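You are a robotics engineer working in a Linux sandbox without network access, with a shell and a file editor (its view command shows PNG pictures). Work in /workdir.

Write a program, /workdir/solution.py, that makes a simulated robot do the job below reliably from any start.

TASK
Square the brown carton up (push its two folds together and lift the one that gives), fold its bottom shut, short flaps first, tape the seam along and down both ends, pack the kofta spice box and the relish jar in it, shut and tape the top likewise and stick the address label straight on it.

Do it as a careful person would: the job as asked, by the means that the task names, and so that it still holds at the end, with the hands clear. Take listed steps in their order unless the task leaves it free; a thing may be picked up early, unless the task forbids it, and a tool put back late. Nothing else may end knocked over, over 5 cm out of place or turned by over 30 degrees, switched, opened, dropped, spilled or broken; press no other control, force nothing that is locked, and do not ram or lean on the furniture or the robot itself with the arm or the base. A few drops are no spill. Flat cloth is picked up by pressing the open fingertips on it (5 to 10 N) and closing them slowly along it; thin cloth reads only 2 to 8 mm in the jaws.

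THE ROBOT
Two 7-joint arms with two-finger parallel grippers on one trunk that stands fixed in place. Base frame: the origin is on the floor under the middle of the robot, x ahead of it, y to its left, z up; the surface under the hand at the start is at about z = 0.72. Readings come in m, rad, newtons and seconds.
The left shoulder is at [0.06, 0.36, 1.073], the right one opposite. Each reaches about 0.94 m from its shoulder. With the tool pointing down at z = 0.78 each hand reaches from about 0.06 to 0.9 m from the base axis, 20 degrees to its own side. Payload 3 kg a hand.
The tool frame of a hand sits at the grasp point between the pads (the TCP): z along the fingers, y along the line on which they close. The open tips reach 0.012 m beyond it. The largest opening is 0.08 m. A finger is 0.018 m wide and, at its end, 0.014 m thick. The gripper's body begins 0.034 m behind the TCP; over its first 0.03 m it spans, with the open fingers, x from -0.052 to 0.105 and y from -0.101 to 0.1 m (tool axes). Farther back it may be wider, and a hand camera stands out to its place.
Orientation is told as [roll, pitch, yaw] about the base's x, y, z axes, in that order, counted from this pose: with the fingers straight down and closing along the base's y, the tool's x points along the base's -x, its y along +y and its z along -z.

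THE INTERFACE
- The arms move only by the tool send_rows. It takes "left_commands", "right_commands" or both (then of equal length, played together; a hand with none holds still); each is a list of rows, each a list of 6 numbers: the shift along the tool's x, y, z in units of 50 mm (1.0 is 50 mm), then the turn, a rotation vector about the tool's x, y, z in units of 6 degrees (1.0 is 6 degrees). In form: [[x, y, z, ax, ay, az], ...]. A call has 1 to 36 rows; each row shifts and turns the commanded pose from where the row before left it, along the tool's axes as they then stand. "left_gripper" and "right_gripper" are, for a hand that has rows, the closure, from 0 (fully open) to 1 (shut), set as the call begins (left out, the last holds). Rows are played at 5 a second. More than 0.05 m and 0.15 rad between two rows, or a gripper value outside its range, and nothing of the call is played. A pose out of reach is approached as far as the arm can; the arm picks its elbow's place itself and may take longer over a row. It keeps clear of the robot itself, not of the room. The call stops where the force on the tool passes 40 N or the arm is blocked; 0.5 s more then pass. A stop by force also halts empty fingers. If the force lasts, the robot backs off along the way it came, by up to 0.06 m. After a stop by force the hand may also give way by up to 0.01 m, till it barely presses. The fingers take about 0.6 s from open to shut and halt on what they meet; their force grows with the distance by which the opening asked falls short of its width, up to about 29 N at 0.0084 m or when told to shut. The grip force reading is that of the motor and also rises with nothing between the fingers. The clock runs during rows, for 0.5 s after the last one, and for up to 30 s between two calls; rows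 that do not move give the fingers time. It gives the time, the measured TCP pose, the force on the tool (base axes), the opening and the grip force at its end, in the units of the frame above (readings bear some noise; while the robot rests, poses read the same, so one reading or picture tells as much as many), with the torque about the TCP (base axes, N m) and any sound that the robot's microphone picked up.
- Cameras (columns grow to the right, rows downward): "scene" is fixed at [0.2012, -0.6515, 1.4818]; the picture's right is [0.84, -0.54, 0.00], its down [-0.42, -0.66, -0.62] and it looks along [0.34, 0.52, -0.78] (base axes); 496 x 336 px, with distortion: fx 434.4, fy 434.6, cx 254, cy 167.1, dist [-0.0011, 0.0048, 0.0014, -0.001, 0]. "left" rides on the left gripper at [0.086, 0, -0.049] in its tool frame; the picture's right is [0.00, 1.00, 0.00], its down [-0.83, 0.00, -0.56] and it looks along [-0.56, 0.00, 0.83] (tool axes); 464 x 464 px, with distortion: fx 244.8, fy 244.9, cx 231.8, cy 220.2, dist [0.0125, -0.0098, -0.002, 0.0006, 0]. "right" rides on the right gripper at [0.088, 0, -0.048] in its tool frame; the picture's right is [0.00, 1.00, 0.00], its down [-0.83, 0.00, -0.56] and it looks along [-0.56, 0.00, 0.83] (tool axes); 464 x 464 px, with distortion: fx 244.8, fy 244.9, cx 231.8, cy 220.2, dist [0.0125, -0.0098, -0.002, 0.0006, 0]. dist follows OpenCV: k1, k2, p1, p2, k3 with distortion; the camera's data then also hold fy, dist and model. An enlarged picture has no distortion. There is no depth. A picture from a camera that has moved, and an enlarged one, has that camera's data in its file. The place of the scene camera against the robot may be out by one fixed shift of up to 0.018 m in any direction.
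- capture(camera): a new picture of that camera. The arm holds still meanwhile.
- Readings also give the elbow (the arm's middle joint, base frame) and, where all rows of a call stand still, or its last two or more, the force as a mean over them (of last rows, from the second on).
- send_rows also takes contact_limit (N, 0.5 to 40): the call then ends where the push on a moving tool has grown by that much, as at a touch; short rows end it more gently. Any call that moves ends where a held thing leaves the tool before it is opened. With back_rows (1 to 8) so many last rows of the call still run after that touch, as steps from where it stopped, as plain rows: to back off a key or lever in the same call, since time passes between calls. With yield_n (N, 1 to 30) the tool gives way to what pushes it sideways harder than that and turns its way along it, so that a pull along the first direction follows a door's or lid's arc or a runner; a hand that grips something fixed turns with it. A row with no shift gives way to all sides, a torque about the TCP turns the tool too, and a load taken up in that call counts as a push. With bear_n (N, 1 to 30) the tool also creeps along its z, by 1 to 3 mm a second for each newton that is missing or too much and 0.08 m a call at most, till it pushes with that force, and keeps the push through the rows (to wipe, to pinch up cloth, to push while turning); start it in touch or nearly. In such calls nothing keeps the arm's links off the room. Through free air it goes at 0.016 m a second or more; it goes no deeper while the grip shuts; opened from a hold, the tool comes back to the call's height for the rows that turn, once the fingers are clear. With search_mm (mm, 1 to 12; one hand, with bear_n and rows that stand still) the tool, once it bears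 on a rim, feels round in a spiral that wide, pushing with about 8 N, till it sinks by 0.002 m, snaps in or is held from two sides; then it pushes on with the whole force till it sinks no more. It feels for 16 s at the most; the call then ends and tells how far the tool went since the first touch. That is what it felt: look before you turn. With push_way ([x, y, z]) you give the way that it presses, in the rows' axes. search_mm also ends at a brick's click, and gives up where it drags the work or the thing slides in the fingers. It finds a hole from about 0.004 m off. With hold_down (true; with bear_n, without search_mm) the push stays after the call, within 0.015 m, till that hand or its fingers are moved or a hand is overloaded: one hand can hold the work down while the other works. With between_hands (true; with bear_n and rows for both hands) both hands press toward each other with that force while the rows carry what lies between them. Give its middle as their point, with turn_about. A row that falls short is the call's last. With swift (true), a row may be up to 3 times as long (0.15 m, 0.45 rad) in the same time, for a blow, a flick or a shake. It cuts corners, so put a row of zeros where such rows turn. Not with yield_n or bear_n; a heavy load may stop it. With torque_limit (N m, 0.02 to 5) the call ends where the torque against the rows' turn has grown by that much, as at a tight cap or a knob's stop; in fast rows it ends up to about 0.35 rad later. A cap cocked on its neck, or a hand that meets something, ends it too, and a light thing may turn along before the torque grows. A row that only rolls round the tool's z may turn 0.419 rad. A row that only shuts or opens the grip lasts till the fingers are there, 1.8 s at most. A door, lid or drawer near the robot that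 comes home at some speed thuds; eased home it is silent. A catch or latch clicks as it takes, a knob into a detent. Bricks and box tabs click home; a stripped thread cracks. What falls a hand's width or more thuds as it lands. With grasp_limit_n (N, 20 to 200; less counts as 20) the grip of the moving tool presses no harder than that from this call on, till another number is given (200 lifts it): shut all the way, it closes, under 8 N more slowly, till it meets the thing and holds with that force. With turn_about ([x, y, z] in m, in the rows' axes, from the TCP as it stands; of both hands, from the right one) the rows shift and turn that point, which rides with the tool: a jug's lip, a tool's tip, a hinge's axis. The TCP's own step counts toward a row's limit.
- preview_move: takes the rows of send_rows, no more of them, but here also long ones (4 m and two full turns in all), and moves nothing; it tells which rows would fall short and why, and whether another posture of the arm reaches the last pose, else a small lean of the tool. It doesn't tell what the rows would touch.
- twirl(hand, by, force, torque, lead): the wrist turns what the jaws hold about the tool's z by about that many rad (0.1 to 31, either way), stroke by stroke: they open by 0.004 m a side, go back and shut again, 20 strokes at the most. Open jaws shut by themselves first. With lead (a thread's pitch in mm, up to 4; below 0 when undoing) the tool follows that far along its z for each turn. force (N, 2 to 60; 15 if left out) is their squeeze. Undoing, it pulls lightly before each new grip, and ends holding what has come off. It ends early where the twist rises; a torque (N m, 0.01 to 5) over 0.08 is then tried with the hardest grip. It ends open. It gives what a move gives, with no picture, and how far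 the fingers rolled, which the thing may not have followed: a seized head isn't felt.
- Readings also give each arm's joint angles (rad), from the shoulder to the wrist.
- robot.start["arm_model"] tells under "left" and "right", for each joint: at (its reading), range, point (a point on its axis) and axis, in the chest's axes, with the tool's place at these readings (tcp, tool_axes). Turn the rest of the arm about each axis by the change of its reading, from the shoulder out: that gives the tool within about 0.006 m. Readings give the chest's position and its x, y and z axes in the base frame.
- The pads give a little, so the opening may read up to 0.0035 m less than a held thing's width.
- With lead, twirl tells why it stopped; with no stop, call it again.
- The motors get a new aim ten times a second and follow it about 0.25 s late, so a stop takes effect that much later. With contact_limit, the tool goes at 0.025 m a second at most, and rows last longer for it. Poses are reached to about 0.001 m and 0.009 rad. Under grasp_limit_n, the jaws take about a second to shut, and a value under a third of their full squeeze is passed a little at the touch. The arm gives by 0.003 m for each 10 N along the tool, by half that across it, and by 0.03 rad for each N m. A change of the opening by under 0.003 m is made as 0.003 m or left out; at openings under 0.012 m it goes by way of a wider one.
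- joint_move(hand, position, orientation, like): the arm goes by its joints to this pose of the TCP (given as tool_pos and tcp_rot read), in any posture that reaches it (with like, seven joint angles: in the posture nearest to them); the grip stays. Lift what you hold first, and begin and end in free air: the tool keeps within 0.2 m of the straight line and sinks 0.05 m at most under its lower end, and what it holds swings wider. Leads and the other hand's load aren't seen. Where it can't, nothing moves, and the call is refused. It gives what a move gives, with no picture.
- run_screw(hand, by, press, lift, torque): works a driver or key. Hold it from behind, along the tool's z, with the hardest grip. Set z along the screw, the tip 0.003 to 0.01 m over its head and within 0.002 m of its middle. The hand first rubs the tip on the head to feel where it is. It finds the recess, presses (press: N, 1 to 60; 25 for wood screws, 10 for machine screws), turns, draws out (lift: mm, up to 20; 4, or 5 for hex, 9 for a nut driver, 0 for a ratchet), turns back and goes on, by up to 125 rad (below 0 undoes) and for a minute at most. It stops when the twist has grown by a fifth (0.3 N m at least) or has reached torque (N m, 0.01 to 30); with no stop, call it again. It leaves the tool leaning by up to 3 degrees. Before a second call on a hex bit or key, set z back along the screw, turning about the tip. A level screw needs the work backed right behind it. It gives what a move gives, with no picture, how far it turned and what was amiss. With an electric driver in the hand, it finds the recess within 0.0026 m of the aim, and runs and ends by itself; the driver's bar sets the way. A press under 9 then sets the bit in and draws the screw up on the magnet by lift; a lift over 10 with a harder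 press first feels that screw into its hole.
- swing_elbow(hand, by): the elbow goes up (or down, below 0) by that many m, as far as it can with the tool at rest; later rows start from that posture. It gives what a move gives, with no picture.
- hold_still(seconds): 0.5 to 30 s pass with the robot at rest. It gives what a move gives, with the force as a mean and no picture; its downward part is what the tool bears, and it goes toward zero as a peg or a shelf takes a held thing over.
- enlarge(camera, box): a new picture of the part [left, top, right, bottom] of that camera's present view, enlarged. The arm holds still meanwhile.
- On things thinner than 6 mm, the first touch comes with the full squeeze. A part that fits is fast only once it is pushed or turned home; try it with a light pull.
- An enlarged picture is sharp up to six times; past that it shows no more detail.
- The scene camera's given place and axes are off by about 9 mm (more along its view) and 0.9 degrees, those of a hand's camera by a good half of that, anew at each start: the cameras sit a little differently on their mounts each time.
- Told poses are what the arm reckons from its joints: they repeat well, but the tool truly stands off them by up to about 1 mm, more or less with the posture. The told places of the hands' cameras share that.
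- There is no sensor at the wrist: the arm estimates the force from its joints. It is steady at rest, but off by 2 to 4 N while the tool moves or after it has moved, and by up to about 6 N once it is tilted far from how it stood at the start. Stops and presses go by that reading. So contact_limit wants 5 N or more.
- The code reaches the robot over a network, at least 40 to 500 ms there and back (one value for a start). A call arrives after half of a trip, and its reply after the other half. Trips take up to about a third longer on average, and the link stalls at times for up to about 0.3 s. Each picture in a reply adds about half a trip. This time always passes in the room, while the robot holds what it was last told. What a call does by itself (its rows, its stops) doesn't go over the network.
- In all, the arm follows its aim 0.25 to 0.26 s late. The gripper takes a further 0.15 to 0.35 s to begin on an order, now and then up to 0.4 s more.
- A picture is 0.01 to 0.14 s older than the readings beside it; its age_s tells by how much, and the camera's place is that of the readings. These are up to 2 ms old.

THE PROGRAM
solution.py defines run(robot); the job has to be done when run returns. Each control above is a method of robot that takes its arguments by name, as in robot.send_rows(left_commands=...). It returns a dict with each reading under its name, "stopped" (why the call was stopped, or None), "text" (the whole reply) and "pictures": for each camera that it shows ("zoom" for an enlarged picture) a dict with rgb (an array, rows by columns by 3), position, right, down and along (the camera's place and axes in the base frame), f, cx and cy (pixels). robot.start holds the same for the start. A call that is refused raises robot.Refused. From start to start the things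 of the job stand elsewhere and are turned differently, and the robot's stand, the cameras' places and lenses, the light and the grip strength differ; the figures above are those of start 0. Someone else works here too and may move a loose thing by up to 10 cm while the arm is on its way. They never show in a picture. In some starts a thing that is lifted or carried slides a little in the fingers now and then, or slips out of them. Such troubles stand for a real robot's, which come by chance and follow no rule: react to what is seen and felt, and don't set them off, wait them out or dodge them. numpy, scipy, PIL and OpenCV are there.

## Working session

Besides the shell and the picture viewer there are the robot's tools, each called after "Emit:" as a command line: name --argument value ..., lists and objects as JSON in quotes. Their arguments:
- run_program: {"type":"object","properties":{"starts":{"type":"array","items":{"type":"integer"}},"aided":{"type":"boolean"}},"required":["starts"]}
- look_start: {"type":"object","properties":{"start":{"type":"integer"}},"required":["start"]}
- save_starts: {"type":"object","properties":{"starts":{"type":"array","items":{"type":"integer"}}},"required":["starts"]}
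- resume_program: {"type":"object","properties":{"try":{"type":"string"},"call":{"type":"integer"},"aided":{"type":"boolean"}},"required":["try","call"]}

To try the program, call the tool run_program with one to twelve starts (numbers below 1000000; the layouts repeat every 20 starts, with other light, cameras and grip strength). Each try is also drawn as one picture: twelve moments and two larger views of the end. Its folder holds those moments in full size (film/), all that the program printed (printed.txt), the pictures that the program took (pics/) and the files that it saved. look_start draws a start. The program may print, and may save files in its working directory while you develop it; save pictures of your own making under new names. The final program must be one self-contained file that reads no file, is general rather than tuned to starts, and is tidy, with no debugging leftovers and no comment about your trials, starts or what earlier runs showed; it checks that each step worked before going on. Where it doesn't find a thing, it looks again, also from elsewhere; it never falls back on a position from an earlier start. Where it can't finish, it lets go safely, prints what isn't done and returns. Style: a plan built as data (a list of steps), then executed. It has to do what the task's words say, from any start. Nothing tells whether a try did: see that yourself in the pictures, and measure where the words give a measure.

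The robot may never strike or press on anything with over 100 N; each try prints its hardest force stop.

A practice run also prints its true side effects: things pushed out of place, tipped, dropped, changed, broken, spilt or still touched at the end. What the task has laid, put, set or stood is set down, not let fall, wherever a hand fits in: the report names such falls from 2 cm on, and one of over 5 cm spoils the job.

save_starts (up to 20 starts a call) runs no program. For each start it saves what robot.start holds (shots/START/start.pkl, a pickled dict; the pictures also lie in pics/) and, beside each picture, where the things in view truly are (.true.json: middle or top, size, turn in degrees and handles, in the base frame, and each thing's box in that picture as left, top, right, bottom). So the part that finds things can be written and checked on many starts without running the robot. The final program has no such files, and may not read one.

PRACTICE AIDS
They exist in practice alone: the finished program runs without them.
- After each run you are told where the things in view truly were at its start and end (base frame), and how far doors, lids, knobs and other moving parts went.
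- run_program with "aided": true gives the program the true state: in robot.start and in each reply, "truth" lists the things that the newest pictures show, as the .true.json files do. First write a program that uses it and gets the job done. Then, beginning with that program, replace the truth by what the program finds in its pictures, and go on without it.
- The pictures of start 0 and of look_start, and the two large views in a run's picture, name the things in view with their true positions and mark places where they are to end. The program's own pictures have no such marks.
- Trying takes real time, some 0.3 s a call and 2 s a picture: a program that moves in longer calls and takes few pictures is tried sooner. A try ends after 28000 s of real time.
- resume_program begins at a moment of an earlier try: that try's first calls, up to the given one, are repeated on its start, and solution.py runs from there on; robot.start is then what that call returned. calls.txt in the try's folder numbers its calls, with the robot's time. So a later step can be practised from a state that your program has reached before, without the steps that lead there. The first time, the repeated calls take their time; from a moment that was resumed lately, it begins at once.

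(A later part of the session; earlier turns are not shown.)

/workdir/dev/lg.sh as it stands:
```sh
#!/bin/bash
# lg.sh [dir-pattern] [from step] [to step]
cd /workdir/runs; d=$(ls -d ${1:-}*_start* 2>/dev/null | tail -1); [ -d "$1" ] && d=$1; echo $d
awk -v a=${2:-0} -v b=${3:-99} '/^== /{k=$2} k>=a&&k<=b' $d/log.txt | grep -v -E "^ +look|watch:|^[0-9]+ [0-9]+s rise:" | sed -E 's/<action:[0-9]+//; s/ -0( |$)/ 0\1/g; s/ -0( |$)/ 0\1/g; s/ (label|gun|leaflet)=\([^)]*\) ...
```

```bash
cd /workdir/dev && W=200 ./lg.sh 091_start52 4 4 | head -14; W=200 ./lg.sh 091_start52 18 21 | cut -c1-190| head -50; cat t_spots.py
```

```text
091_start52
== 4 stand it bottom up (call 79)
80 163s stand_up:1461 |L 376 -257 873 F -1 -2 4 w39.8 e10 |R 449 -519 1080 F 1 0 0 w79.8 e9 | = 
81 165s stand_up:1462 |L 416 -259 873 F 1 0 4 w39.8 e11 | = 
82 167s stand_up:1463 |L 415 -260 891 F 2 -2 5 w12.2 e10 | c 528 -233 722 y-95 t0 w77 b 0 0 0 -16 t 0 0 0 0 
83 171s stand_up:1467 |L 505 -266 1023 F 2 -2 2 w3.2 e21 | c 377 -213 874 y-94 t76 w74 b 0 0 0 -13 t 0 0 1 0 
84 175s stand_up:1468 |L 658 -80 1002 F 1 -1 0 w3.2 e17 | c 524 -37 856 y-90 t78 w74 b 0 0 0 -12 t 0 0 1 0  *label 743 26 809 y-68 t0
85 177s set_down:1331<stand_up:1469 |L 658 -80 962 F 2 -2 6 w3.2 e17 | c 510 -34 846 y-90 t90 w73 b 0 0 0 0 t 0 0 3 0  *label 738 25 795 y-68 t0
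86 180s release:1321<set_down:1332 |L 658 -80 962 F 1 -2 2 w32.2 e17 | c 509 -34 846 y-90 t90 w73 b 0 0 0 -8 t 0 0 2 0 
   cpu 4s  carton=(0.585,-0.055,-90)[-1,2,-0] jar=(0.641,0.121,0)[1,-2] box=(0.461,0.121,90)[-0,-1,0] sh 74 fl -1 1 -6 1 | c 509 -34 846 y-90 t90 w73 b 0 0 0 -8 t 0 0 2 0
091_start52
== 19 peel the label off (call 349)
350 804s peel_label:1728 |L 640 -15 990 F 0 0 2 w36.5 e0 |R 450 -520 1080 F 2 -1 0 w0.0 e6 | = 
352 807s peel_label:1731 |L 656 -8 869 F 1 1 3 w36.5 e-5 | c 531 -72 772 y13 t90 w88 t 90 90 90 90  STOP stopped in row 11 (left hand): the force on the tool passed its limit at 40 N (the re
!! TROUBLE Trouble('stopped in row 11 (left hand): the force on the tool passed its limit at 40 N (the readings are from after the stop); the commanded pose is now the measured one') 772
354 812s park:1113<take_stock:1881 |L 400 249 1081 F 2 -2 4 w36.5 e17 |R 450 -520 1080 F -1 -2 1 w0.0 e6 | = 
   cpu 6s  carton=(0.550,-0.147,13)[-0,-1,0] jar=(0.642,0.120,0)[84,309] box=(0.461,0.118,90)[235,80,-14] sh 92 fl 50 40 66 -2 | c 531 -72 772 y13 t90 w88 t 90 90 90 90
== 19 peel the label off (call 358)
359 824s peel_label:1728 |L 641 -17 990 F 0 0 4 w36.3 e-7 |R 450 -520 1080 F 1 -1 2 w0.0 e6 | = 
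361 827s peel_label:1731 |L 658 -9 869 F 2 1 2 w36.3 e-16 | =  STOP stopped in row 11 (left hand): the force on the tool passed its limit at 40 N (the reading
!! TROUBLE Trouble('stopped in row 11 (left hand): the force on the tool passed its limit at 40 N (the readings are from after the stop); the commanded pose is now the measured one') 772
363 831s park:1113<take_stock:1881 |L 397 247 1081 F 0 -2 3 w36.3 e28 |R 449 -520 1080 F -1 -1 1 w0.0 e6 | = 
364 833s take_posture:814<untwist:1121 |L 401 250 1080 F 0 -1 1 w36.3 e-0 | = 
   cpu 6s  carton=(0.550,-0.148,13)[-0,-0,0] jar=(0.642,0.120,0)[84,309] box=(0.461,0.118,90)[235,80,-14] sh 92 fl 50 41 83 -2 | c 531 -73 772 y13 t90 w88 t 90 90 90 90
== 19 peel the label off (call 368)
369 845s peel_label:1728 |L 640 -16 990 F 1 -1 2 w35.5 e8 |R 449 -520 1080 F 0 0 1 w0.0 e6 | = 
371 848s peel_label:1731 |L 658 -9 806 F 0 2 13 w35.5 e7 | c 534 -78 772 y12 t90 w88 t 90 90 90 90 
   drift left 1.0 0.4 3.3 0.74
   fit confirm:1160<peel_label:1732 [ 0.7393  0.0247 22.4649] 0.83
373 850s peel_label:1733 |L 692 3 805 F -2 -1 14 w35.5 e7 | c 567 -65 772 y11 t90 w88 t 90 90 90 90 
374 852s peel_label:1734 |L 689 0 807 F -9 -2 20 w4.5 e7 | c 565 -68 772 y11 t90 w88 t 90 90 90 90  *label 741 25 799 y-67 t0
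375 856s peel_label:1736 |L 647 -13 919 F 0 1 2 w0.3 e6 | =  *label 683 5 874 y-68 t51
   drift left -0.4 0.3 -3.3 0.24
   share 0.00
   cpu 0s  carton=(0.550,-0.148,13)[-32,3,2] jar=(0.642,0.120,0)[84,309] box=(0.461,0.118,90)[235,80,-14] sh 92 fl 50 41 83 -2 | c 565 -68 772 y11 t90 w88 t 90 90 90 90
== 20 lay the label on the lid (call 377)
379 861s lay_label:1752 |L 498 -125 929 F -1 0 3 w0.3 e7 | =  *label 543 -112 891 y-77 t43
380 865s lay_label:1753 |L 482 -129 851 F -1 1 6 w0.3 e10 | c 564 -68 772 y12 t90 w88 t 90 90 90 90  *label 536 -114 836 y-77 t0
381 870s lay_label:1757 |R 563 -113 854 F -3 0 2 w0.0 e2 | = 
382 873s lay_label:1758 |R 563 -113 841 F -2 -1 4 w0.0 e3 | =  STOP stopped in row 11 (right hand): the force on the tool changed by as much as was asked; the
383 875s lay_label:1759 |L 482 -129 851 F 0 0 3 w8.5 e10 | = 
384 877s lay_label:1761 |L 451 -136 866 F 1 -2 2 w8.5 e10 | =  *label 532 -115 825 y-77 t0
385 878s lay_label:1762 |L 429 -39 934 F 0 -2 3 w8.5 e5 | = 
386 880s lay_label:1763 |L 400 249 1082 F 2 0 2 w8.5 e11 | = 
387 881s lay_label:1764 |R 563 -113 901 F -1 -1 3 w0.0 e2 | = 
   cpu 0s  carton=(0.550,-0.148,13)[-32,2,1] jar=(0.642,0.120,0)[84,309] box=(0.461,0.118,90)[235,80,-14] sh 92 fl 50 41 83 -2 | c 564 -68 772 y12 t90 w88 t 90 90 90 90
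== 21 press the label on (call 388)
389 886s press_label:1775 |R 578 -107 851 F 1 -1 -1 w0.0 e5 | = 
390 887s press_label:1777 |R 578 -107 844 F -1 -2 1 w0.0 e5 | = 
391 889s press_label:1779 |R 578 -107 838 F 0 -2 2 w0.0 e5 | =  STOP stopped in row 8 (right hand): the force on the tool changed by as much as was asked; the 
392 890s press_label:1780 |R 578 -106 844 F 0 -1 2 w0.0 e5 | c 564 -68 773 y12 t90 w88 t 90 90 90 90 
393 891s press_label:1777 |R 562 -110 844 F 0 0 1 w0.0 e4 | = 
394 893s press_label:1779 |R 563 -109 838 F -1 0 2 w0.0 e5 | c 564 -68 772 y12 t90 w88 t 90 90 90 90  STOP stopped in row 8 (right hand): the force on the tool changed by as much as was aske
395 894s press_label:1780 |R 562 -110 844 F -1 0 1 w0.0 e4 | c 564 -68 773 y12 t90 w88 t 90 90 90 90 
396 895s press_label:1777 |R 547 -114 844 F 0 -2 0 w0.0 e4 | = 
397 897s press_label:1779 |R 547 -114 838 F -1 -2 1 w0.0 e4 | =  STOP stopped in row 8 (right hand): the force on the tool changed by as much as was asked; the 
398 898s press_label:1780 |R 547 -114 844 F 0 -2 2 w0.0 e4 | = 
399 898s press_label:1777 |R 531 -117 844 F 1 -1 0 w0.0 e4 | = 
400 901s press_label:1779 |R 531 -117 838 F 2 0 2 w0.0 e4 | =  STOP stopped in row 8 (right hand): the force on the tool changed by as much as was asked; the 
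401 901s press_label:1780 |R 531 -117 844 F 0 -1 2 w0.0 e4 | = 
from lays import *
import lib
def rich(x):
    if isinstance(x,tuple) and len(x)==2 and isinstance(x[0],str): return tuple(rich(x[1])) if x[0]=='tuple' else {'Place':Place,'Pose':Pose,'Block':Block}[x[0]](*x[1])
    if isinstance(x,list): return [rich(v) for v in x]
    if isinstance(x,dict): return {k:rich(v) for k,v in x.items()}
    return x
def load(run,k):
    job=Job.__new__(Job); job.__dict__.update(rich(pickle.load(open(f'/workdir/runs/{run}/state{k}.pkl','rb'))[1])); return job
if __name__=='__main__':
    job=load('085_start15',2); name='box'
    print(job.spots, handy(job,'box',job.places['box']))
    j2=load('085_start15',11); print(handy(j2,'box',j2.places['box']), j2.carton,[ (h,best_grasp(j2,'box',h,moving_grasps('box',j2.places['box']))[1]) for h in HANDS])
    print([round(grasp_margin('box','left',p,j2.blocks_besides('box')),4) for p in moving_grasps('box',j2.places['box'])])
    others=job.blocks_besides(name); fellow=job.places['jar']
    def freedom(place):
        points = np.concatenate([block.points(0.03) for block in blocks_of(name, place)])
        return min(leeway(job, blocks_of(name, place)), clearance(points, others), job.table_margin(points) - 0.02, place.distance(fellow) - 0.13, 0.025)
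    for y in np.arange(0.45,-0.01,-0.03):
        print(f'{y:.2f}',' '.join((f'{max(handy(job,name,Place(x,y,a)) for a in (0,45,90,135) if freedom(Place(x,y,a))>.02)*1000:4.0f}' if any(freedom(Place(x,y,a))>.02 for a in (0,45,90,135)) else '   .') for x in np.arange(0.34,0.72,0.03)))
```

```bash
cd /workdir/dev && W=200 ./lg.sh 091_start58 4 5 | head -40; W=200 ./lg.sh 091_start58 8 8 | grep -v "drift\|fit \|take:" | cut -c1-175| head -70
```

```text
091_start58
== 4 stand it bottom up (call 72)
73 166s park:1113 |L 399 251 1080 F 2 -1 0 w80.0 e-8 |R 449 -520 1080 F 0 0 0 w80.0 e3 | = 
74 171s stand_up:1461 |L 390 -224 872 F -3 0 2 w40.0 e32 tw0.8 |R 449 -519 1080 F 1 1 0 w80.0 e3 | = 
75 173s stand_up:1462 |L 430 -224 872 F -3 0 1 w40.0 e34 tw0.8 | = 
76 175s stand_up:1463 |L 430 -224 890 F -1 -2 4 w12.5 e32 tw0.8 | c 542 -195 722 y-91 t0 w78 b 0 0 0 -15 t 0 0 0 0 
77 180s stand_up:1467 |L 520 -225 1023 F 0 -1 1 w3.2 e48 tw1.0 | c 384 -178 885 y-90 t81 w72 b 0 0 0 -9 t 0 0 1 0 
78 184s stand_up:1468 |L 656 -79 1002 F 0 -1 1 w3.2 e46 tw1.0 | c 520 -33 865 y-90 t81 w72 b 0 0 0 -9 t 0 0 1 0 
79 186s set_down:1331<stand_up:1469 |L 657 -79 961 F 1 -1 4 w3.2 e48 tw1.0 | c 510 -32 846 y-90 t90 w72 b 0 0 0 0 t 0 0 2 0 
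80 189s release:1321<set_down:1332 |L 656 -79 960 F -1 -2 2 w32.2 e48 tw1.0 | c 510 -32 846 y-90 t90 w72 b 0 0 0 -5 t 0 0 2 0 
   cpu 6s  carton=(0.585,-0.056,-90)[0,2,-0] jar=(0.582,0.239,0)[1,1] box=(0.488,0.114,127)[-2,-2,0] sh 72 fl -1 1 -3 1 | c 510 -32 846 y-90 t90 w72 b 0 0 0 -5 t 0 0 2 0
== 5 fold the bottom's short flaps (call 85)
86 203s park:1113 |L 401 251 1081 F 0 0 0 w79.5 e48 tw2.3 |R 449 -520 1080 F 1 -1 0 w80.0 e4 | = 
87 208s take_posture:814<untwist:1121 |L 400 250 1080 F 1 -2 0 w79.5 e-0 | = 
88 211s fold_short_flaps_together:1484 |L 587 104 952 F 0 1 0 w0.0 e-7 |R 586 -214 953 F 1 -3 -2 w0.0 e-4 | = 
89 217s fold_short_flaps_together:1486 |L 588 38 907 F -2 5 0 w0.0 e-8 |R 592 -148 920 F 2 -7 1 w0.0 e-4 | c 526 -47 846 y-59 t90 w45 b 6 27 -5 -19 t 0 0 -1 0  STOP stopped in row 26 (right hand): the
!! TROUBLE Trouble('stopped in row 26 (right hand): the force on the tool passed its limit at 42 N (the readings are from after the stop); the commanded pose is now the measured one') 772
92 224s park:1113<take_stock:1881 |L 400 248 1081 F 1 0 0 w0.0 e-6 |R 452 -518 1082 F -1 1 0 w0.0 e1 | = 
   drift left 0.0 -2.2 -0.2 0.37
   drift right 0.7 3.1 0.1 0.68
   cpu 7s  carton=(0.595,-0.040,-58)[-0,1,0] jar=(0.582,0.239,0)[1,1] box=(0.488,0.114,127)[-2,-2,0] sh 58 fl -1 13 -8 3 | c 518 -42 846 y-58 t90 w58 b 4 12 -1 -8 t 0 0 0 1
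== 5 fold the bottom's short flaps (call 96)
97 238s fold_short_flaps_together:1484 |L 511 94 952 F 0 -1 1 w0.0 e-3 |R 678 -174 951 F 0 -3 -1 w0.0 e12 | = 
98 243s fold_short_flaps_together:1486 |L 549 33 931 F -2 2 5 w0.0 e-6 |R 652 -124 940 F 3 -5 0 w0.0 e10 | c 529 -86 846 y-58 t90 w84 b 43 41 -2 -5 t 0 0 0 1  STOP stopped in row 19 (right hand): the 
!! TROUBLE Trouble('stopped in row 19 (right hand): the force on the tool passed its limit at 42 N (the readings are from after the stop); the commanded pose is now the measured one') 772
101 250s park:1113<take_stock:1881 |L 399 250 1080 F 1 -2 0 w0.0 e-6 |R 455 -520 1083 F 0 0 -1 w0.0 e-5 | = 
   drift right 2.8 2.0 0.9 1.12
   cpu 5s  carton=(0.592,-0.041,-60)[0,1,0] jar=(0.582,0.239,0)[1,1] box=(0.488,0.114,127)[-2,-2,0] sh 77 fl -2 20 -5 20 | c 517 -64 846 y-60 t90 w76 b 20 19 -2 -5 t 0 0 0 1
== 5 fold the bottom's short flaps (call 105)
106 263s park:1113 |L 399 249 1080 F 0 1 0 w79.5 e-5 |R 453 -521 1083 F 1 0 -2 w80.0 e-5 | = 
107 268s fold_short_flaps_together:1484 |L 512 96 952 F -2 -1 0 w0.0 e-3 |R 668 -178 950 F 1 -2 -2 w0.0 e18 | = 
108 275s fold_short_flaps_together:1486 |L 548 34 895 F 0 -3 7 w0.0 e-8 |R 631 -118 893 F 2 -2 6 w0.0 e18 | c 524 -81 846 y-58 t90 w88 b 116 118 -1 -7 t 0 0 1 0 
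109 278s fold_short_flaps_together:1487 |L 546 38 939 F -2 -1 1 w0.0 e-6 |R 634 -121 938 F 2 -1 0 w0.0 e17 | c 525 -80 846 y-57 t90 w87 b 61 62 -1 -7 t 0 0 0 0 
110 279s fold_short_flaps_together:1488 |L 521 81 989 F -1 -1 1 w0.0 e-2 |R 660 -164 988 F 0 -1 -1 w0.0 e17 | = 
   drift right 1.2 -1.5 -0.1 1.18
   cpu 5s  carton=(0.592,-0.041,-57)[0,1,-0] jar=(0.582,0.239,0)[1,1] box=(0.488,0.114,127)[-2,-2,0] sh 88 fl -1 62 -7 62 | c 525 -80 846 y-57 t90 w87 b 61 62 -1 -7 t 0 0 0 0
091_start58
== 8 tape the bottom (call 147)
148 381s park:1113 |L 399 250 1082 F -2 0 -2 w80.0 e-6 |R 451 -521 1081 F 1 0 -2 w80.0 e-4 | = 
149 385s tape_seam:1589 |L 456 -133 1072 F -1 -1 0 w80.0 e12 |R 450 -520 1082 F 1 0 0 w80.0 e-4 | = 
   handle 204 421 grip 29.9 gun in hand -34.1 16.5 -3.1 tilt 0
158 404s tape_seam:1596 |R 609 -309 949 F 0 -3 -7 w22.0 e7 | = 
159 407s hold_seam:1565<tape_seam:1597 |L 476 -189 959 F -2 1 2 w80.0 e20 | = 
160 410s hold_seam:1566<tape_seam:1597 |L 477 -190 911 F -4 0 15 w78.9 e22 | c 536 -87 846 y-160 t90 w88 b 90 90 89 89 t 0 0 2 1 
161 412s tape_seam:1599 |R 611 -309 1111 F 1 -3 -7 w22.0 e7 | c 536 -87 846 y-160 t90 w88 t 0 0 2 2 
   handle 204 421 grip 29.7 gun in hand -34.9 17.8 -4.5 tilt 89
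164 416s tape_seam:1599 |R 704 -104 1111 F 1 -2 -7 w22.0 e12 | c 536 -87 846 y-160 t90 w88 t 0 0 2 1 
   handle 203 421 grip 29.8 gun in hand -34.2 17.6 -4.8 tilt 89
167 418s lift_elbow:810<tape_seam:1601 |R 704 -105 1111 F 1 -2 -7 w22.0 e11 | c 536 -87 846 y-160 t90 w87 t 0 0 2 1 
168 420s roll:1587<tape_seam:1603 |R 701 -108 1013 F 1 -3 -6 w22.0 e12 | c 536 -87 846 y-160 t90 w87 t 0 0 2 2 
169 426s roll:1587<tape_seam:1604 |R 649 -127 1070 F 6 -1 -7 w22.6 e10 | c 535 -88 847 y-160 t90 w87 t 0 0 1 2 heard: rip, rip inhand -34 19 -4 t89
170 430s roll:1587<tape_seam:1605 |R 671 -119 1095 F 1 -3 -7 w22.0 e10 | c 536 -87 846 y-160 t90 w87 t 0 0 1 2 
171 433s roll:1587<tape_seam:1606 |R 652 -125 1089 F 2 -2 3 w22.0 e10 | c 536 -87 846 y-160 t90 w87 t 0 0 2 1 heard: rip
172 434s tape_seam:1607 |L 476 -189 983 F 0 1 0 w80.0 e20 | c 536 -86 846 y-160 t90 w87 t 0 0 2 1 
173 439s tape_seam:1608 |L 473 86 1068 F -1 0 2 w80.0 e-8 | = 
174 444s roll:1587<tape_seam:1609 |R 543 -164 1066 F 1 -1 1 w22.0 e6 | = heard: rip
175 450s roll:1587<tape_seam:1610 |R 376 -224 1054 F 0 -2 0 w22.0 e-0 | = heard: rip, rip, rip, rip
176 454s hold_seam:1565<tape_seam:1611 |L 609 -141 958 F -1 -1 0 w80.0 e33 tw0.7 | = 
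177 458s hold_seam:1566<tape_seam:1611 |L 609 -143 911 F -2 0 13 w79.8 e34 | c 536 -88 846 y-160 t90 w87 t 0 0 1 2 
178 462s roll:1587<tape_seam:1612 |R 327 -242 1032 F -1 -2 -7 w22.0 e-0 | c 536 -88 846 y-160 t90 w87 t 0 0 0 2 heard: rip
179 466s roll:1587<tape_seam:1613 |R 332 -239 967 F 1 -2 -8 w22.6 e2 | c 557 -80 846 y-159 t90 w87 t 0 0 0 1 heard: rip inhand -33 16 -3 t90
180 470s roll:1587<tape_seam:1615 |R 376 -224 1007 F -1 -2 -5 w22.0 e1 | = 
181 471s roll:1587<tape_seam:1616 |R 338 -238 999 F 1 -2 -6 w22.0 e1 | = 
182 473s roll:1587<tape_seam:1618 |R 340 -237 1106 F 0 -2 -7 w22.0 e-2 | = 
183 475s tape_seam:1619 |L 609 -142 1022 F 0 0 -1 w80.0 e31 tw0.7 | c 556 -80 846 y-159 t90 w87 t 0 0 0 1 
184 483s lay_gun_back:1576<tape_seam:1620 |R 571 -610 753 F -1 1 -4 w22.0 e1 | = heard: snap
185 484s set_down:1331<lay_gun_back:1577 |R 572 -610 748 F 0 0 -4 w22.0 e2 | = 
186 486s release:1321<set_down:1332 |R 572 -610 747 F 1 0 0 w56.0 e2 | = 
   tape_shows False
!! TROUBLE Trouble("the tape doesn't lie as it should") 47
191 497s park:1113<take_stock:1881 |L 399 250 1082 F 0 -2 0 w80.0 e-21 |R 451 -521 1080 F 0 0 1 w80.0 e-1 | = 
192 499s take_posture:814<untwist:1121 |L 400 250 1080 F -2 -1 0 w80.0 e-0 | = 
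   cpu 6s  carton=(0.582,-0.153,21)[1,-0,-0] jar=(0.582,0.239,0)[1,1] box=(0.488,0.114,127)[-2,-2,0] sh 88 fl 52 42 48 0 | c 556 -80 846 y-159 t90 w87 t 0 0 0 1
== 8 tape the bottom (call 196)
197 510s tape_seam:1589 |L 475 -129 1072 F 0 0 1 w80.0 e5 |R 450 -521 1081 F 0 0 -1 w80.0 e-1 | = 
   handle 211 422 grip 30.5 gun in hand -32.5 16.7 -3.6 tilt 0
206 530s tape_seam:1596 |R 634 -300 949 F 0 -2 -7 w22.0 e4 | = 
207 533s hold_seam:1565<tape_seam:1597 |L 497 -185 958 F -2 1 0 w80.0 e9 | = 
208 536s hold_seam:1566<tape_seam:1597 |L 497 -186 910 F -1 1 13 w80.0 e10 | c 556 -82 846 y-159 t90 w87 t 0 0 -1 2 
209 538s tape_seam:1599 |R 636 -299 1111 F 1 -1 -6 w22.0 e5 | = 
   handle 212 422 grip 29.5 gun in hand -33.6 16.7 -4.8 tilt 89
212 542s tape_seam:1599 |R 724 -94 1110 F 0 -2 -6 w22.0 e10 | = 
   handle 211 422 grip 29.8 gun in hand -32.3 17.3 -4.3 tilt 89
215 544s lift_elbow:810<tape_seam:1601 |R 724 -94 1110 F 0 -2 -7 w22.0 e10 | = 
216 546s roll:1587<tape_seam:1603 |R 722 -96 1014 F 2 -2 -7 w22.0 e9 | = 
217 552s roll:1587<tape_seam:1604 |R 672 -117 1070 F 5 0 -9 w22.6 e7 | c 555 -82 847 y-159 t90 w87 t 0 0 -1 2 heard: rip, rip inhand -33 19 -4 t89
218 556s roll:1587<tape_seam:1605 |R 693 -108 1095 F 0 -1 -6 w22.0 e8 | c 556 -82 846 y-159 t90 w87 t 0 0 -1 2 
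219 559s roll:1587<tape_seam:1606 |R 673 -115 1088 F 2 -1 4 w22.0 e7 | = heard: rip
220 560s tape_seam:1607 |L 497 -184 983 F -1 -1 1 w80.0 e9 | c 556 -81 846 y-159 t90 w87 t 0 0 0 2 
221 565s tape_seam:1608 |L 488 90 1066 F -1 0 1 w80.0 e-2 | = 
222 570s roll:1587<tape_seam:1609 |R 565 -157 1065 F 2 0 3 w22.0 e5 | c 556 -81 846 y-159 t90 w87 t 0 0 0 1 heard: rip
223 576s roll:1587<tape_seam:1610 |R 402 -222 1054 F 1 -2 -2 w22.0 e1 | = heard: rip, rip, rip, rip
224 580s hold_seam:1565<tape_seam:1611 |L 628 -135 956 F 2 1 3 w80.0 e18 | = 
225 584s hold_seam:1566<tape_seam:1611 |L 628 -136 910 F -3 2 17 w79.8 e19 | c 556 -81 846 y-159 t90 w87 t 0 0 0 2 
226 588s roll:1587<tape_seam:1612 |R 353 -241 1032 F -1 -3 -7 w22.0 e1 | c 556 -82 846 y-159 t90 w87 t 0 0 -1 2 heard: rip
227 591s roll:1587<tape_seam:1613 |R 352 -239 1010 F 0 -2 -7 w22.0 e1 | c 562 -80 846 y-158 t90 w87 t 0 0 0 2 heard: rip STOP stopped in row 10 (right hand): the force on the 
!! TROUBLE Trouble('stopped in row 10 (right hand): the force on the tool passed its limit at 43 N (the readings are from after the stop); the commanded pose is now the measur
228 599s lay_gun_back:1576<put_back:1847 |R 572 -609 840 F -1 1 -4 w22.0 e-3 | c 562 -79 846 y-158 t90 w87 t 0 0 0 2 heard: snap
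229 600s set_down:1329<lay_gun_back:1577 |R 572 -609 782 F 2 -1 -2 w22.0 e-3 | c 562 -79 846 y-158 t90 w87 t 0 0 1 2 
230 602s set_down:1331<lay_gun_back:1577 |R 572 -609 746 F 0 1 -2 w22.0 e-3 | = 
231 605s release:1321<set_down:1332 |R 573 -609 746 F 1 0 -1 w56.0 e-3 | = 
234 613s park:1113<take_stock:1881 |L 402 251 1086 F 0 0 2 w80.0 e-8 |R 447 -520 1080 F -1 0 -1 w56.0 e2 | = 
238 626s seek:1151<take_stock:1885 |L 399 250 1081 F 1 0 2 w80.0 e-8 |R 426 -301 1095 F 0 -1 0 w80.0 e-7 | = 
   cpu 8s  carton=(0.588,-0.151,21)[1,-0,-1] jar=(0.582,0.239,0)[1,1] box=(0.488,0.114,127)[-2,-2,0] sh 88 fl 53 44 46 26 | c 561 -79 846 y-158 t90 w87 t 0 0 1 2
== 8 tape the bottom (call 240)
241 633s tape_seam:1589 |L 482 -128 1074 F -1 0 1 w80.0 e16 tw0.7 |R 450 -520 1080 F 0 2 0 w80.0 e3 | = 
```

```bash
cd /workdir; cd dev; for s in 44 46 49 52 53 58; do grep -h "tape_seam:161[235] \|handle .* tilt [89]" ../runs/091_start$s/log.txt | sed 's/roll:1587<tape_seam//; s/ t90 w.*heard/ /; s/ t90 w8.*//' | cut -c1-120 | awk 'NR%5!=1' | tr '\n' ';' | sed 's/   handle/\n/g'; echo; done
```

```text
 179 406 grip 27.0 gun in hand -31.0 17.1 -2.9 tilt 90;149 390s :1612 |R 273 -294 1025 F -1 1 1 w21.9 e2 j4:0.29 | c 467 -122 846 y-155 : rip;150 394s :1613 |R 277 -292 960 F -7 -4 2 w23.1 e-0 | c 468 -122 846 y-155 : rip, rip;151 398s :1615 |R 320 -272 1002 F -7 -2 1 w23.1 e1 | =  inhand -33 15 -4 t89;
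 175 404 grip 27.3 gun in hand -32.0 17.4 -2.8 tilt 90;303 819s :1612 |R 266 -295 949 F -1 2 1 w21.9 e-3 | = heard: rip;304 823s :1613 |R 270 -291 885 F -7 -4 4 w23.4 e-10 | c 457 -124 772 y24 : rip, rip, snap, rip inhand -33 14 -2 t90;305 826s :1615 |R 312 -273 926 F -7 -4 4 w23.4 e-7 | = ;

 185 408 grip 42.1 gun in hand -32.7 17.3 -3.2 tilt 90;148 323s :1612 |R 315 -255 1024 F -4 0 -2 w21.8 e1 | = heard: rip;149 327s :1613 |R 318 -254 959 F -11 -2 2 w22.6 e0 | c 521 -95 846 y-158 : rip, rip;150 330s :1615 |R 362 -237 1002 F -11 -2 2 w22.2 e1 | c 520 -95 846 y-158 : snap;
 188 412 grip 42.1 gun in hand -31.9 16.8 -3.9 tilt 90;328 737s :1612 |R 316 -241 952 F -2 -1 -1 w21.8 e2 | = heard: rip;329 741s :1613 |R 319 -240 887 F -14 -2 4 w22.6 e4 | c 526 -92 772 y18 : rip, rip, snap, rip;330 744s :1615 |R 364 -225 929 F -9 -3 3 w22.2 e4 | = ;

 224 432 grip 43.9 gun in hand -34.0 17.6 -3.1 tilt 90;147 377s :1612 |R 326 -202 1026 F 3 2 -0 w21.9 e-0 j4:0.22 | c 547 -72 846 y-165 : rip;148 382s :1613 |R 328 -200 962 F -7 -0 2 w22.9 e1 j4:0.27 | c 549 -71 846 y-164 : rip, rip;149 385s :1615 |R 374 -189 1004 F -6 0 2 w22.3 e0 | = heard: snap;
 223 437 grip 44.4 gun in hand -37.0 17.6 -2.4 tilt 90;313 821s :1612 |R 330 -190 953 F 2 1 0 w21.9 e2 j4:0.26 | c 553 -64 772 y13 : rip;314 825s :1613 |R 333 -188 887 F -6 -1 2 w22.6 e6 | c 555 -64 772 y13 : rip, rip, snap, rip;315 828s :1615 |R 377 -178 930 F -6 0 3 w22.3 e4 | = ;

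 207 413 grip 32.3 gun in hand -35.0 16.4 -1.6 tilt 90;183 405s :1612 |R 329 -207 1027 F -4 4 -1 w21.9 e-3 j4:0.25 | = heard: rip;184 409s :1613 |R 333 -205 963 F -12 3 2 w23.0 e2 j4:0.29 | c 551 -72 846 y-164 : rip, rip inhand -34 14 -4 t89;185 412s :1615 |R 378 -193 1005 F -11 3 0 w22.4 e1 | = heard: snap;
 202 408 grip 32.2 gun in hand -33.8 16.3 -1.9 tilt 89;336 770s :1612 |R 311 -202 952 F -7 3 -0 w21.9 e1 j4:0.22 | = heard: rip;337 774s :1613 |R 314 -201 887 F -16 1 3 w22.7 e1 | c 530 -72 772 y14 : rip, rip, snap, rip;338 777s :1615 |R 359 -190 929 F -13 2 3 w22.2 e1 | = ;

 230 429 grip 43.9 gun in hand -32.0 17.4 -3.1 tilt 90;146 341s :1612 |R 328 -280 1025 F 1 1 -4 w21.9 e1 | c 520 -106 846 y-155 : rip;147 345s :1613 |R 331 -277 961 F -10 -1 -1 w22.4 e2 | c 522 -105 846 y-153 : rip, rip;148 348s :1615 |R 373 -257 1002 F -6 -2 -3 w22.1 e2 | = heard: snap;
 235 433 grip 44.2 gun in hand -33.3 17.3 -2.9 tilt 90;306 751s :1612 |R 320 -280 952 F 1 2 -4 w21.9 e2 | = heard: rip;307 755s :1613 |R 322 -278 887 F -9 -5 -1 w22.7 e4 | c 509 -106 772 y25 : rip, rip, snap, rip inhand -35 15 -3 t90;308 758s :1615 |R 365 -258 930 F -9 -2 -2 w22.4 e4 | = ;

 203 421 grip 29.8 gun in hand -34.2 17.6 -4.8 tilt 89;178 462s :1612 |R 327 -242 1032 F -1 -2 -7 w22.0 e-0 | c 536 -88 846 y-160 : rip;179 466s :1613 |R 332 -239 967 F 1 -2 -8 w22.6 e2 | c 557 -80 846 y-159 : rip inhand -33 16 -3 t90;180 470s :1615 |R 376 -224 1007 F -1 -2 -5 w22.0 e1 | = ;
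 211 422 grip 29.8 gun in hand -32.3 17.3 -4.3 tilt 89;226 588s :1612 |R 353 -241 1032 F -1 -3 -7 w22.0 e1 | c 556 -82 846 y-159 : rip;227 591s :1613 |R 352 -239 1010 F 0 -2 -7 w22.0 e1 | c 562 -80 846 y-158 : rip STOP stopped in row 10 (right hand): the ;
 222 417 grip 30.1 gun in hand -31.1 17.3 -3.4 tilt 90;270 710s :1612 |R 360 -238 1021 F -0 -3 -5 w22.0 e1 | = heard: rip;271 714s :1613 |R 365 -236 957 F -4 -3 -4 w23.5 e-0 | c 563 -80 846 y-158 : rip, rip inhand -32 14 -4 t89;272 717s :1615 |R 407 -220 999 F -8 -6 0 w23.5 e-0 | = ;
 208 419 grip 29.9 gun in hand -33.2 17.7 -3.7 tilt 89;424 1136s :1612 |R 321 -244 952 F -0 -2 -6 w22.0 e-3 | c 525 -93 772 y19 : rip;425 1140s :1613 |R 325 -242 888 F -6 -4 -6 w23.5 e-9 | c 526 -93 772 y19 : rip, rip, snap, rip;426 1143s :1615 |R 368 -227 930 F -8 -5 -1 w23.2 e-7 | = ;
```

```bash
cd /workdir/dev && python sm.py 091 -v | grep "^    3:" | cut -c1-150;  python sm.py 086 -v | grep "^    3:" | cut -c1-150; for s in 44 46 49 53; do grep -h "stand_up:146[789]\|fold_short_flaps_together:1486" ../runs/091_start$s/log.txt | cut -c1-175; done
```

```text
    3:w80 b 0 0 0 0 t 0 0 0 0 / 4:w72 b 0 0 0 0 t 0 0 1 0 / 5:w87 b 61 61 0 0 t 0 0 1 0 / 7:w88 b 88 89 43 53 t 0 0 1 2 / 8:w87 t 0 0 1 1 / 10:w88 t 0
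    3:w78 b 0 0 0 0 t 0 0 0 0 / 4:w76 b 0 0 1 -11 t 0 0 1 1 / 5:w87 b 61 57 0 -16 t 0 0 1 0 / 7:w88 b 88 89 43 52 t 0 0 1 2 / 8:w88 t 0 0 1 1 / 10:w88
    3:w80 b 0 0 0 0 t 0 0 0 0 / 4:w78 b 0 0 0 -9 t 0 0 2 -1 / 5:w87 b 60 60 -1 -13 t 0 0 1 0 / 7:w88 b 88 89 44 52 t 0 0 2 1 / 8:w87 t 0 0 1 1 / 10:w8
    3:w79 b 0 0 0 0 t 0 0 0 0 / 4:w79 b 0 0 0 0 t 0 0 0 0
    3:w78 b 0 0 0 0 t 0 0 0 0 / 4:w73 b 0 0 0 -8 t 0 0 2 0 / 5:w87 b 61 60 -1 -9 t 0 0 1 -0 / 7:w88 b 88 89 44 53 t 0 0 1 2 / 8:w87 t 0 0 2 1 / 10:w88
    3:w79 b 0 0 0 0 t 0 0 0 0 / 4:w77 b 0 0 0 -11 t 0 0 1 1 / 5:w87 b 58 60 0 -13 t 0 0 0 0 / 7:w88 b 88 89 43 53 t 0 0 1 2 / 8:w87 t 0 0 1 1 / 10:w88
    3:w79 b 0 0 0 0 t 0 0 0 0 / 4:w79 b 0 0 0 0 t 0 0 0 0
    3:w80 b 0 0 0 0 t 0 0 0 0 / 4:w72 b 0 0 0 -5 t 0 0 2 0 / 5:w87 b 61 62 -1 -7 t 0 0 0 0 / 7:w88 b 88 89 43 52 t 0 0 1 2 / 8:w87 t 0 0 0 2 / 10:w88 
    3:w79 b 0 0 0 0 t 0 0 0 0 / 4:w79 b 0 0 0 0 t 0 0 0 0
    3:w78 b 0 0 0 0 t 0 0 0 0 / 4:w71 b 0 0 0 -3 t 0 0 1 0 / 5:w88 b 58 60 -1 -3 t 0 0 1 -0 / 7:w88 b 88 89 43 52 t 0 0 1 0 / 8:w87 t 0 0 1 0 / 10:w88
    3:w79 b 0 0 0 0 t 0 0 0 0 / 4:w76 b 0 0 0 -9 t 0 0 2 0 / 5:w87 b 62 61 -1 -13 t 0 0 1 -0 / 7:w88 b 88 89 43 52 t 0 0 1 2 / 8:w87 t 0 0 1 1 / 10:w8
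    3:w79 b 0 0 0 0 t 0 0 0 0 / 4:w71 b 0 0 0 0 t 0 0 1 -0 / 5:w89 b 59 61 0 0 t 0 0 1 0 / 7:w88 b 88 89 42 52 t 0 0 1 2 / 8:w88 t 0 0 0 2
    3:w78 b 0 0 0 0 t 0 0 0 0 / 4:w70 b 0 0 0 -8 t 0 0 2 0 / 5:w87 b 61 61 0 -10 t 0 0 0 0 / 7:w88 b 88 89 44 53 t 0 0 1 2 / 8:w87 t 0 0 1 2 / 10:w88 
    3:w78 b 0 0 0 0 t 0 0 0 0 / 4:w74 b 0 0 0 -10 t -1 0 1 1 / 5:w87 b 64 59 -1 -14 t -1 0 1 -0 / 7:w88 b 88 89 44 52 t -1 0 1 1 / 8:w87 t -1 0 1 1 / 
    3:w79 b 0 0 0 0 t 0 0 0 0 / 4:w72 b 0 0 0 -2 t 0 0 2 0 / 5:w87 b 59 59 0 -3 t 0 0 1 0 / 7:w88 b 88 89 43 53 t 0 0 1 2 / 8:w87 t 0 0 2 1 / 10:w88 t
68 165s stand_up:1467<action:2025 |L 519 -256 1024 F 2 -0 -2 w3.2 e23 | c 368 -256 897 y-71 t88 w72 b 0 0 0 -2 t 0 0 0 0 
69 167s stand_up:1468<action:2025 |L 557 -182 1002 F 0 -1 -2 w3.2 e22 | c 413 -133 876 y-90 t88 w72 b 0 0 0 -2 t 0 0 0 0 
70 170s set_down:1331<stand_up:1469 |L 557 -182 966 F 2 0 -0 w3.2 e23 | c 411 -132 847 y-90 t90 w72 b 0 0 0 0 t 0 0 0 0  STOP stopped in row 1 (left hand): the force on the to
79 198s fold_short_flaps_together:1486<action:2025 |L 482 -70 897 F 2 -1 6 w0.0 e-5 |R 484 -244 895 F 1 2 9 w0.0 e-6 | c 408 -158 846 y-90 t90 w90 b 112 116 0 0 t 0 0 1 0 
68 137s stand_up:1467<action:2025 |L 524 -185 1022 F -1 0 -0 w3.1 e19 | c 396 -150 868 y-90 t73 w76 b 0 0 1 -17 t 0 0 1 0 
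69 140s stand_up:1468<action:2025 |L 657 -59 1002 F -3 -1 -1 w3.1 e18 | c 530 -24 847 y-90 t73 w76 b 0 0 1 -17 t 0 0 1 0 
70 142s set_down:1331<stand_up:1469 |L 658 -58 984 F -1 -0 -0 w3.1 e18 | c 521 -22 844 y-90 t79 w76 b 0 0 1 -11 t 0 0 1 0  STOP stopped in row 1 (left hand): the force on the 
79 167s fold_short_flaps_together:1486<action:2025 |L 634 46 895 F 1 -2 7 w0.0 e-1 |R 637 -129 898 F -3 -2 12 w0.0 e-1 | c 562 -42 846 y-88 t90 w88 b 118 110 1 -18 t 0 0 1 1 
67 162s stand_up:1467<action:2025 |L 502 -256 1025 F 0 0 -3 w3.2 e41 tw0.9 | c 379 -212 865 y-96 t73 w77 b 0 0 0 -17 t 0 0 1 0 
68 166s stand_up:1468<action:2025 |L 636 -102 1005 F -0 -2 -3 w3.2 e39 tw0.9 | c 506 -74 849 y-90 t74 w77 b 0 0 0 -15 t 0 0 1 -0 
69 168s set_down:1331<stand_up:1469 |L 637 -100 965 F 1 -0 1 w3.2 e41 tw0.9 | c 486 -70 848 y-90 t90 w78 b 0 0 0 0 t 0 0 4 -1 
79 198s fold_short_flaps_together:1486<action:2025 |L 556 2 896 F -2 -0 7 w0.0 e-8 |R 557 -172 896 F 3 2 7 w0.0 e-8 | c 483 -85 846 y-89 t90 w88 b 114 113 0 -13 t 0 0 1 -0 
67 146s stand_up:1467<action:2025 |L 528 -191 1023 F 0 0 -1 w3.0 e49 tw1.1 | c 396 -217 867 y-64 t74 w76 b 0 0 0 -16 t 0 0 0 0 
68 149s stand_up:1468<action:2025 |L 598 -139 1001 F -1 -1 -0 w3.0 e53 tw1.1 | c 469 -105 845 y-90 t73 w76 b 0 0 0 -16 t 0 0 0 0 
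69 151s set_down:1331<stand_up:1469 |L 597 -140 985 F -0 -0 0 w3.0 e53 tw1.1 | c 459 -106 845 y-90 t80 w77 b 0 0 0 -10 t 0 0 0 0  STOP stopped in row 1 (left hand): the force 
79 180s fold_short_flaps_together:1486<action:2025 |L 570 -36 898 F -0 -2 8 w0.0 e-6 |R 573 -210 896 F 2 4 6 w0.0 e-3 | c 492 -123 846 y-90 t90 w90 b 110 114 0 -13 t 0 0 1 0 
```

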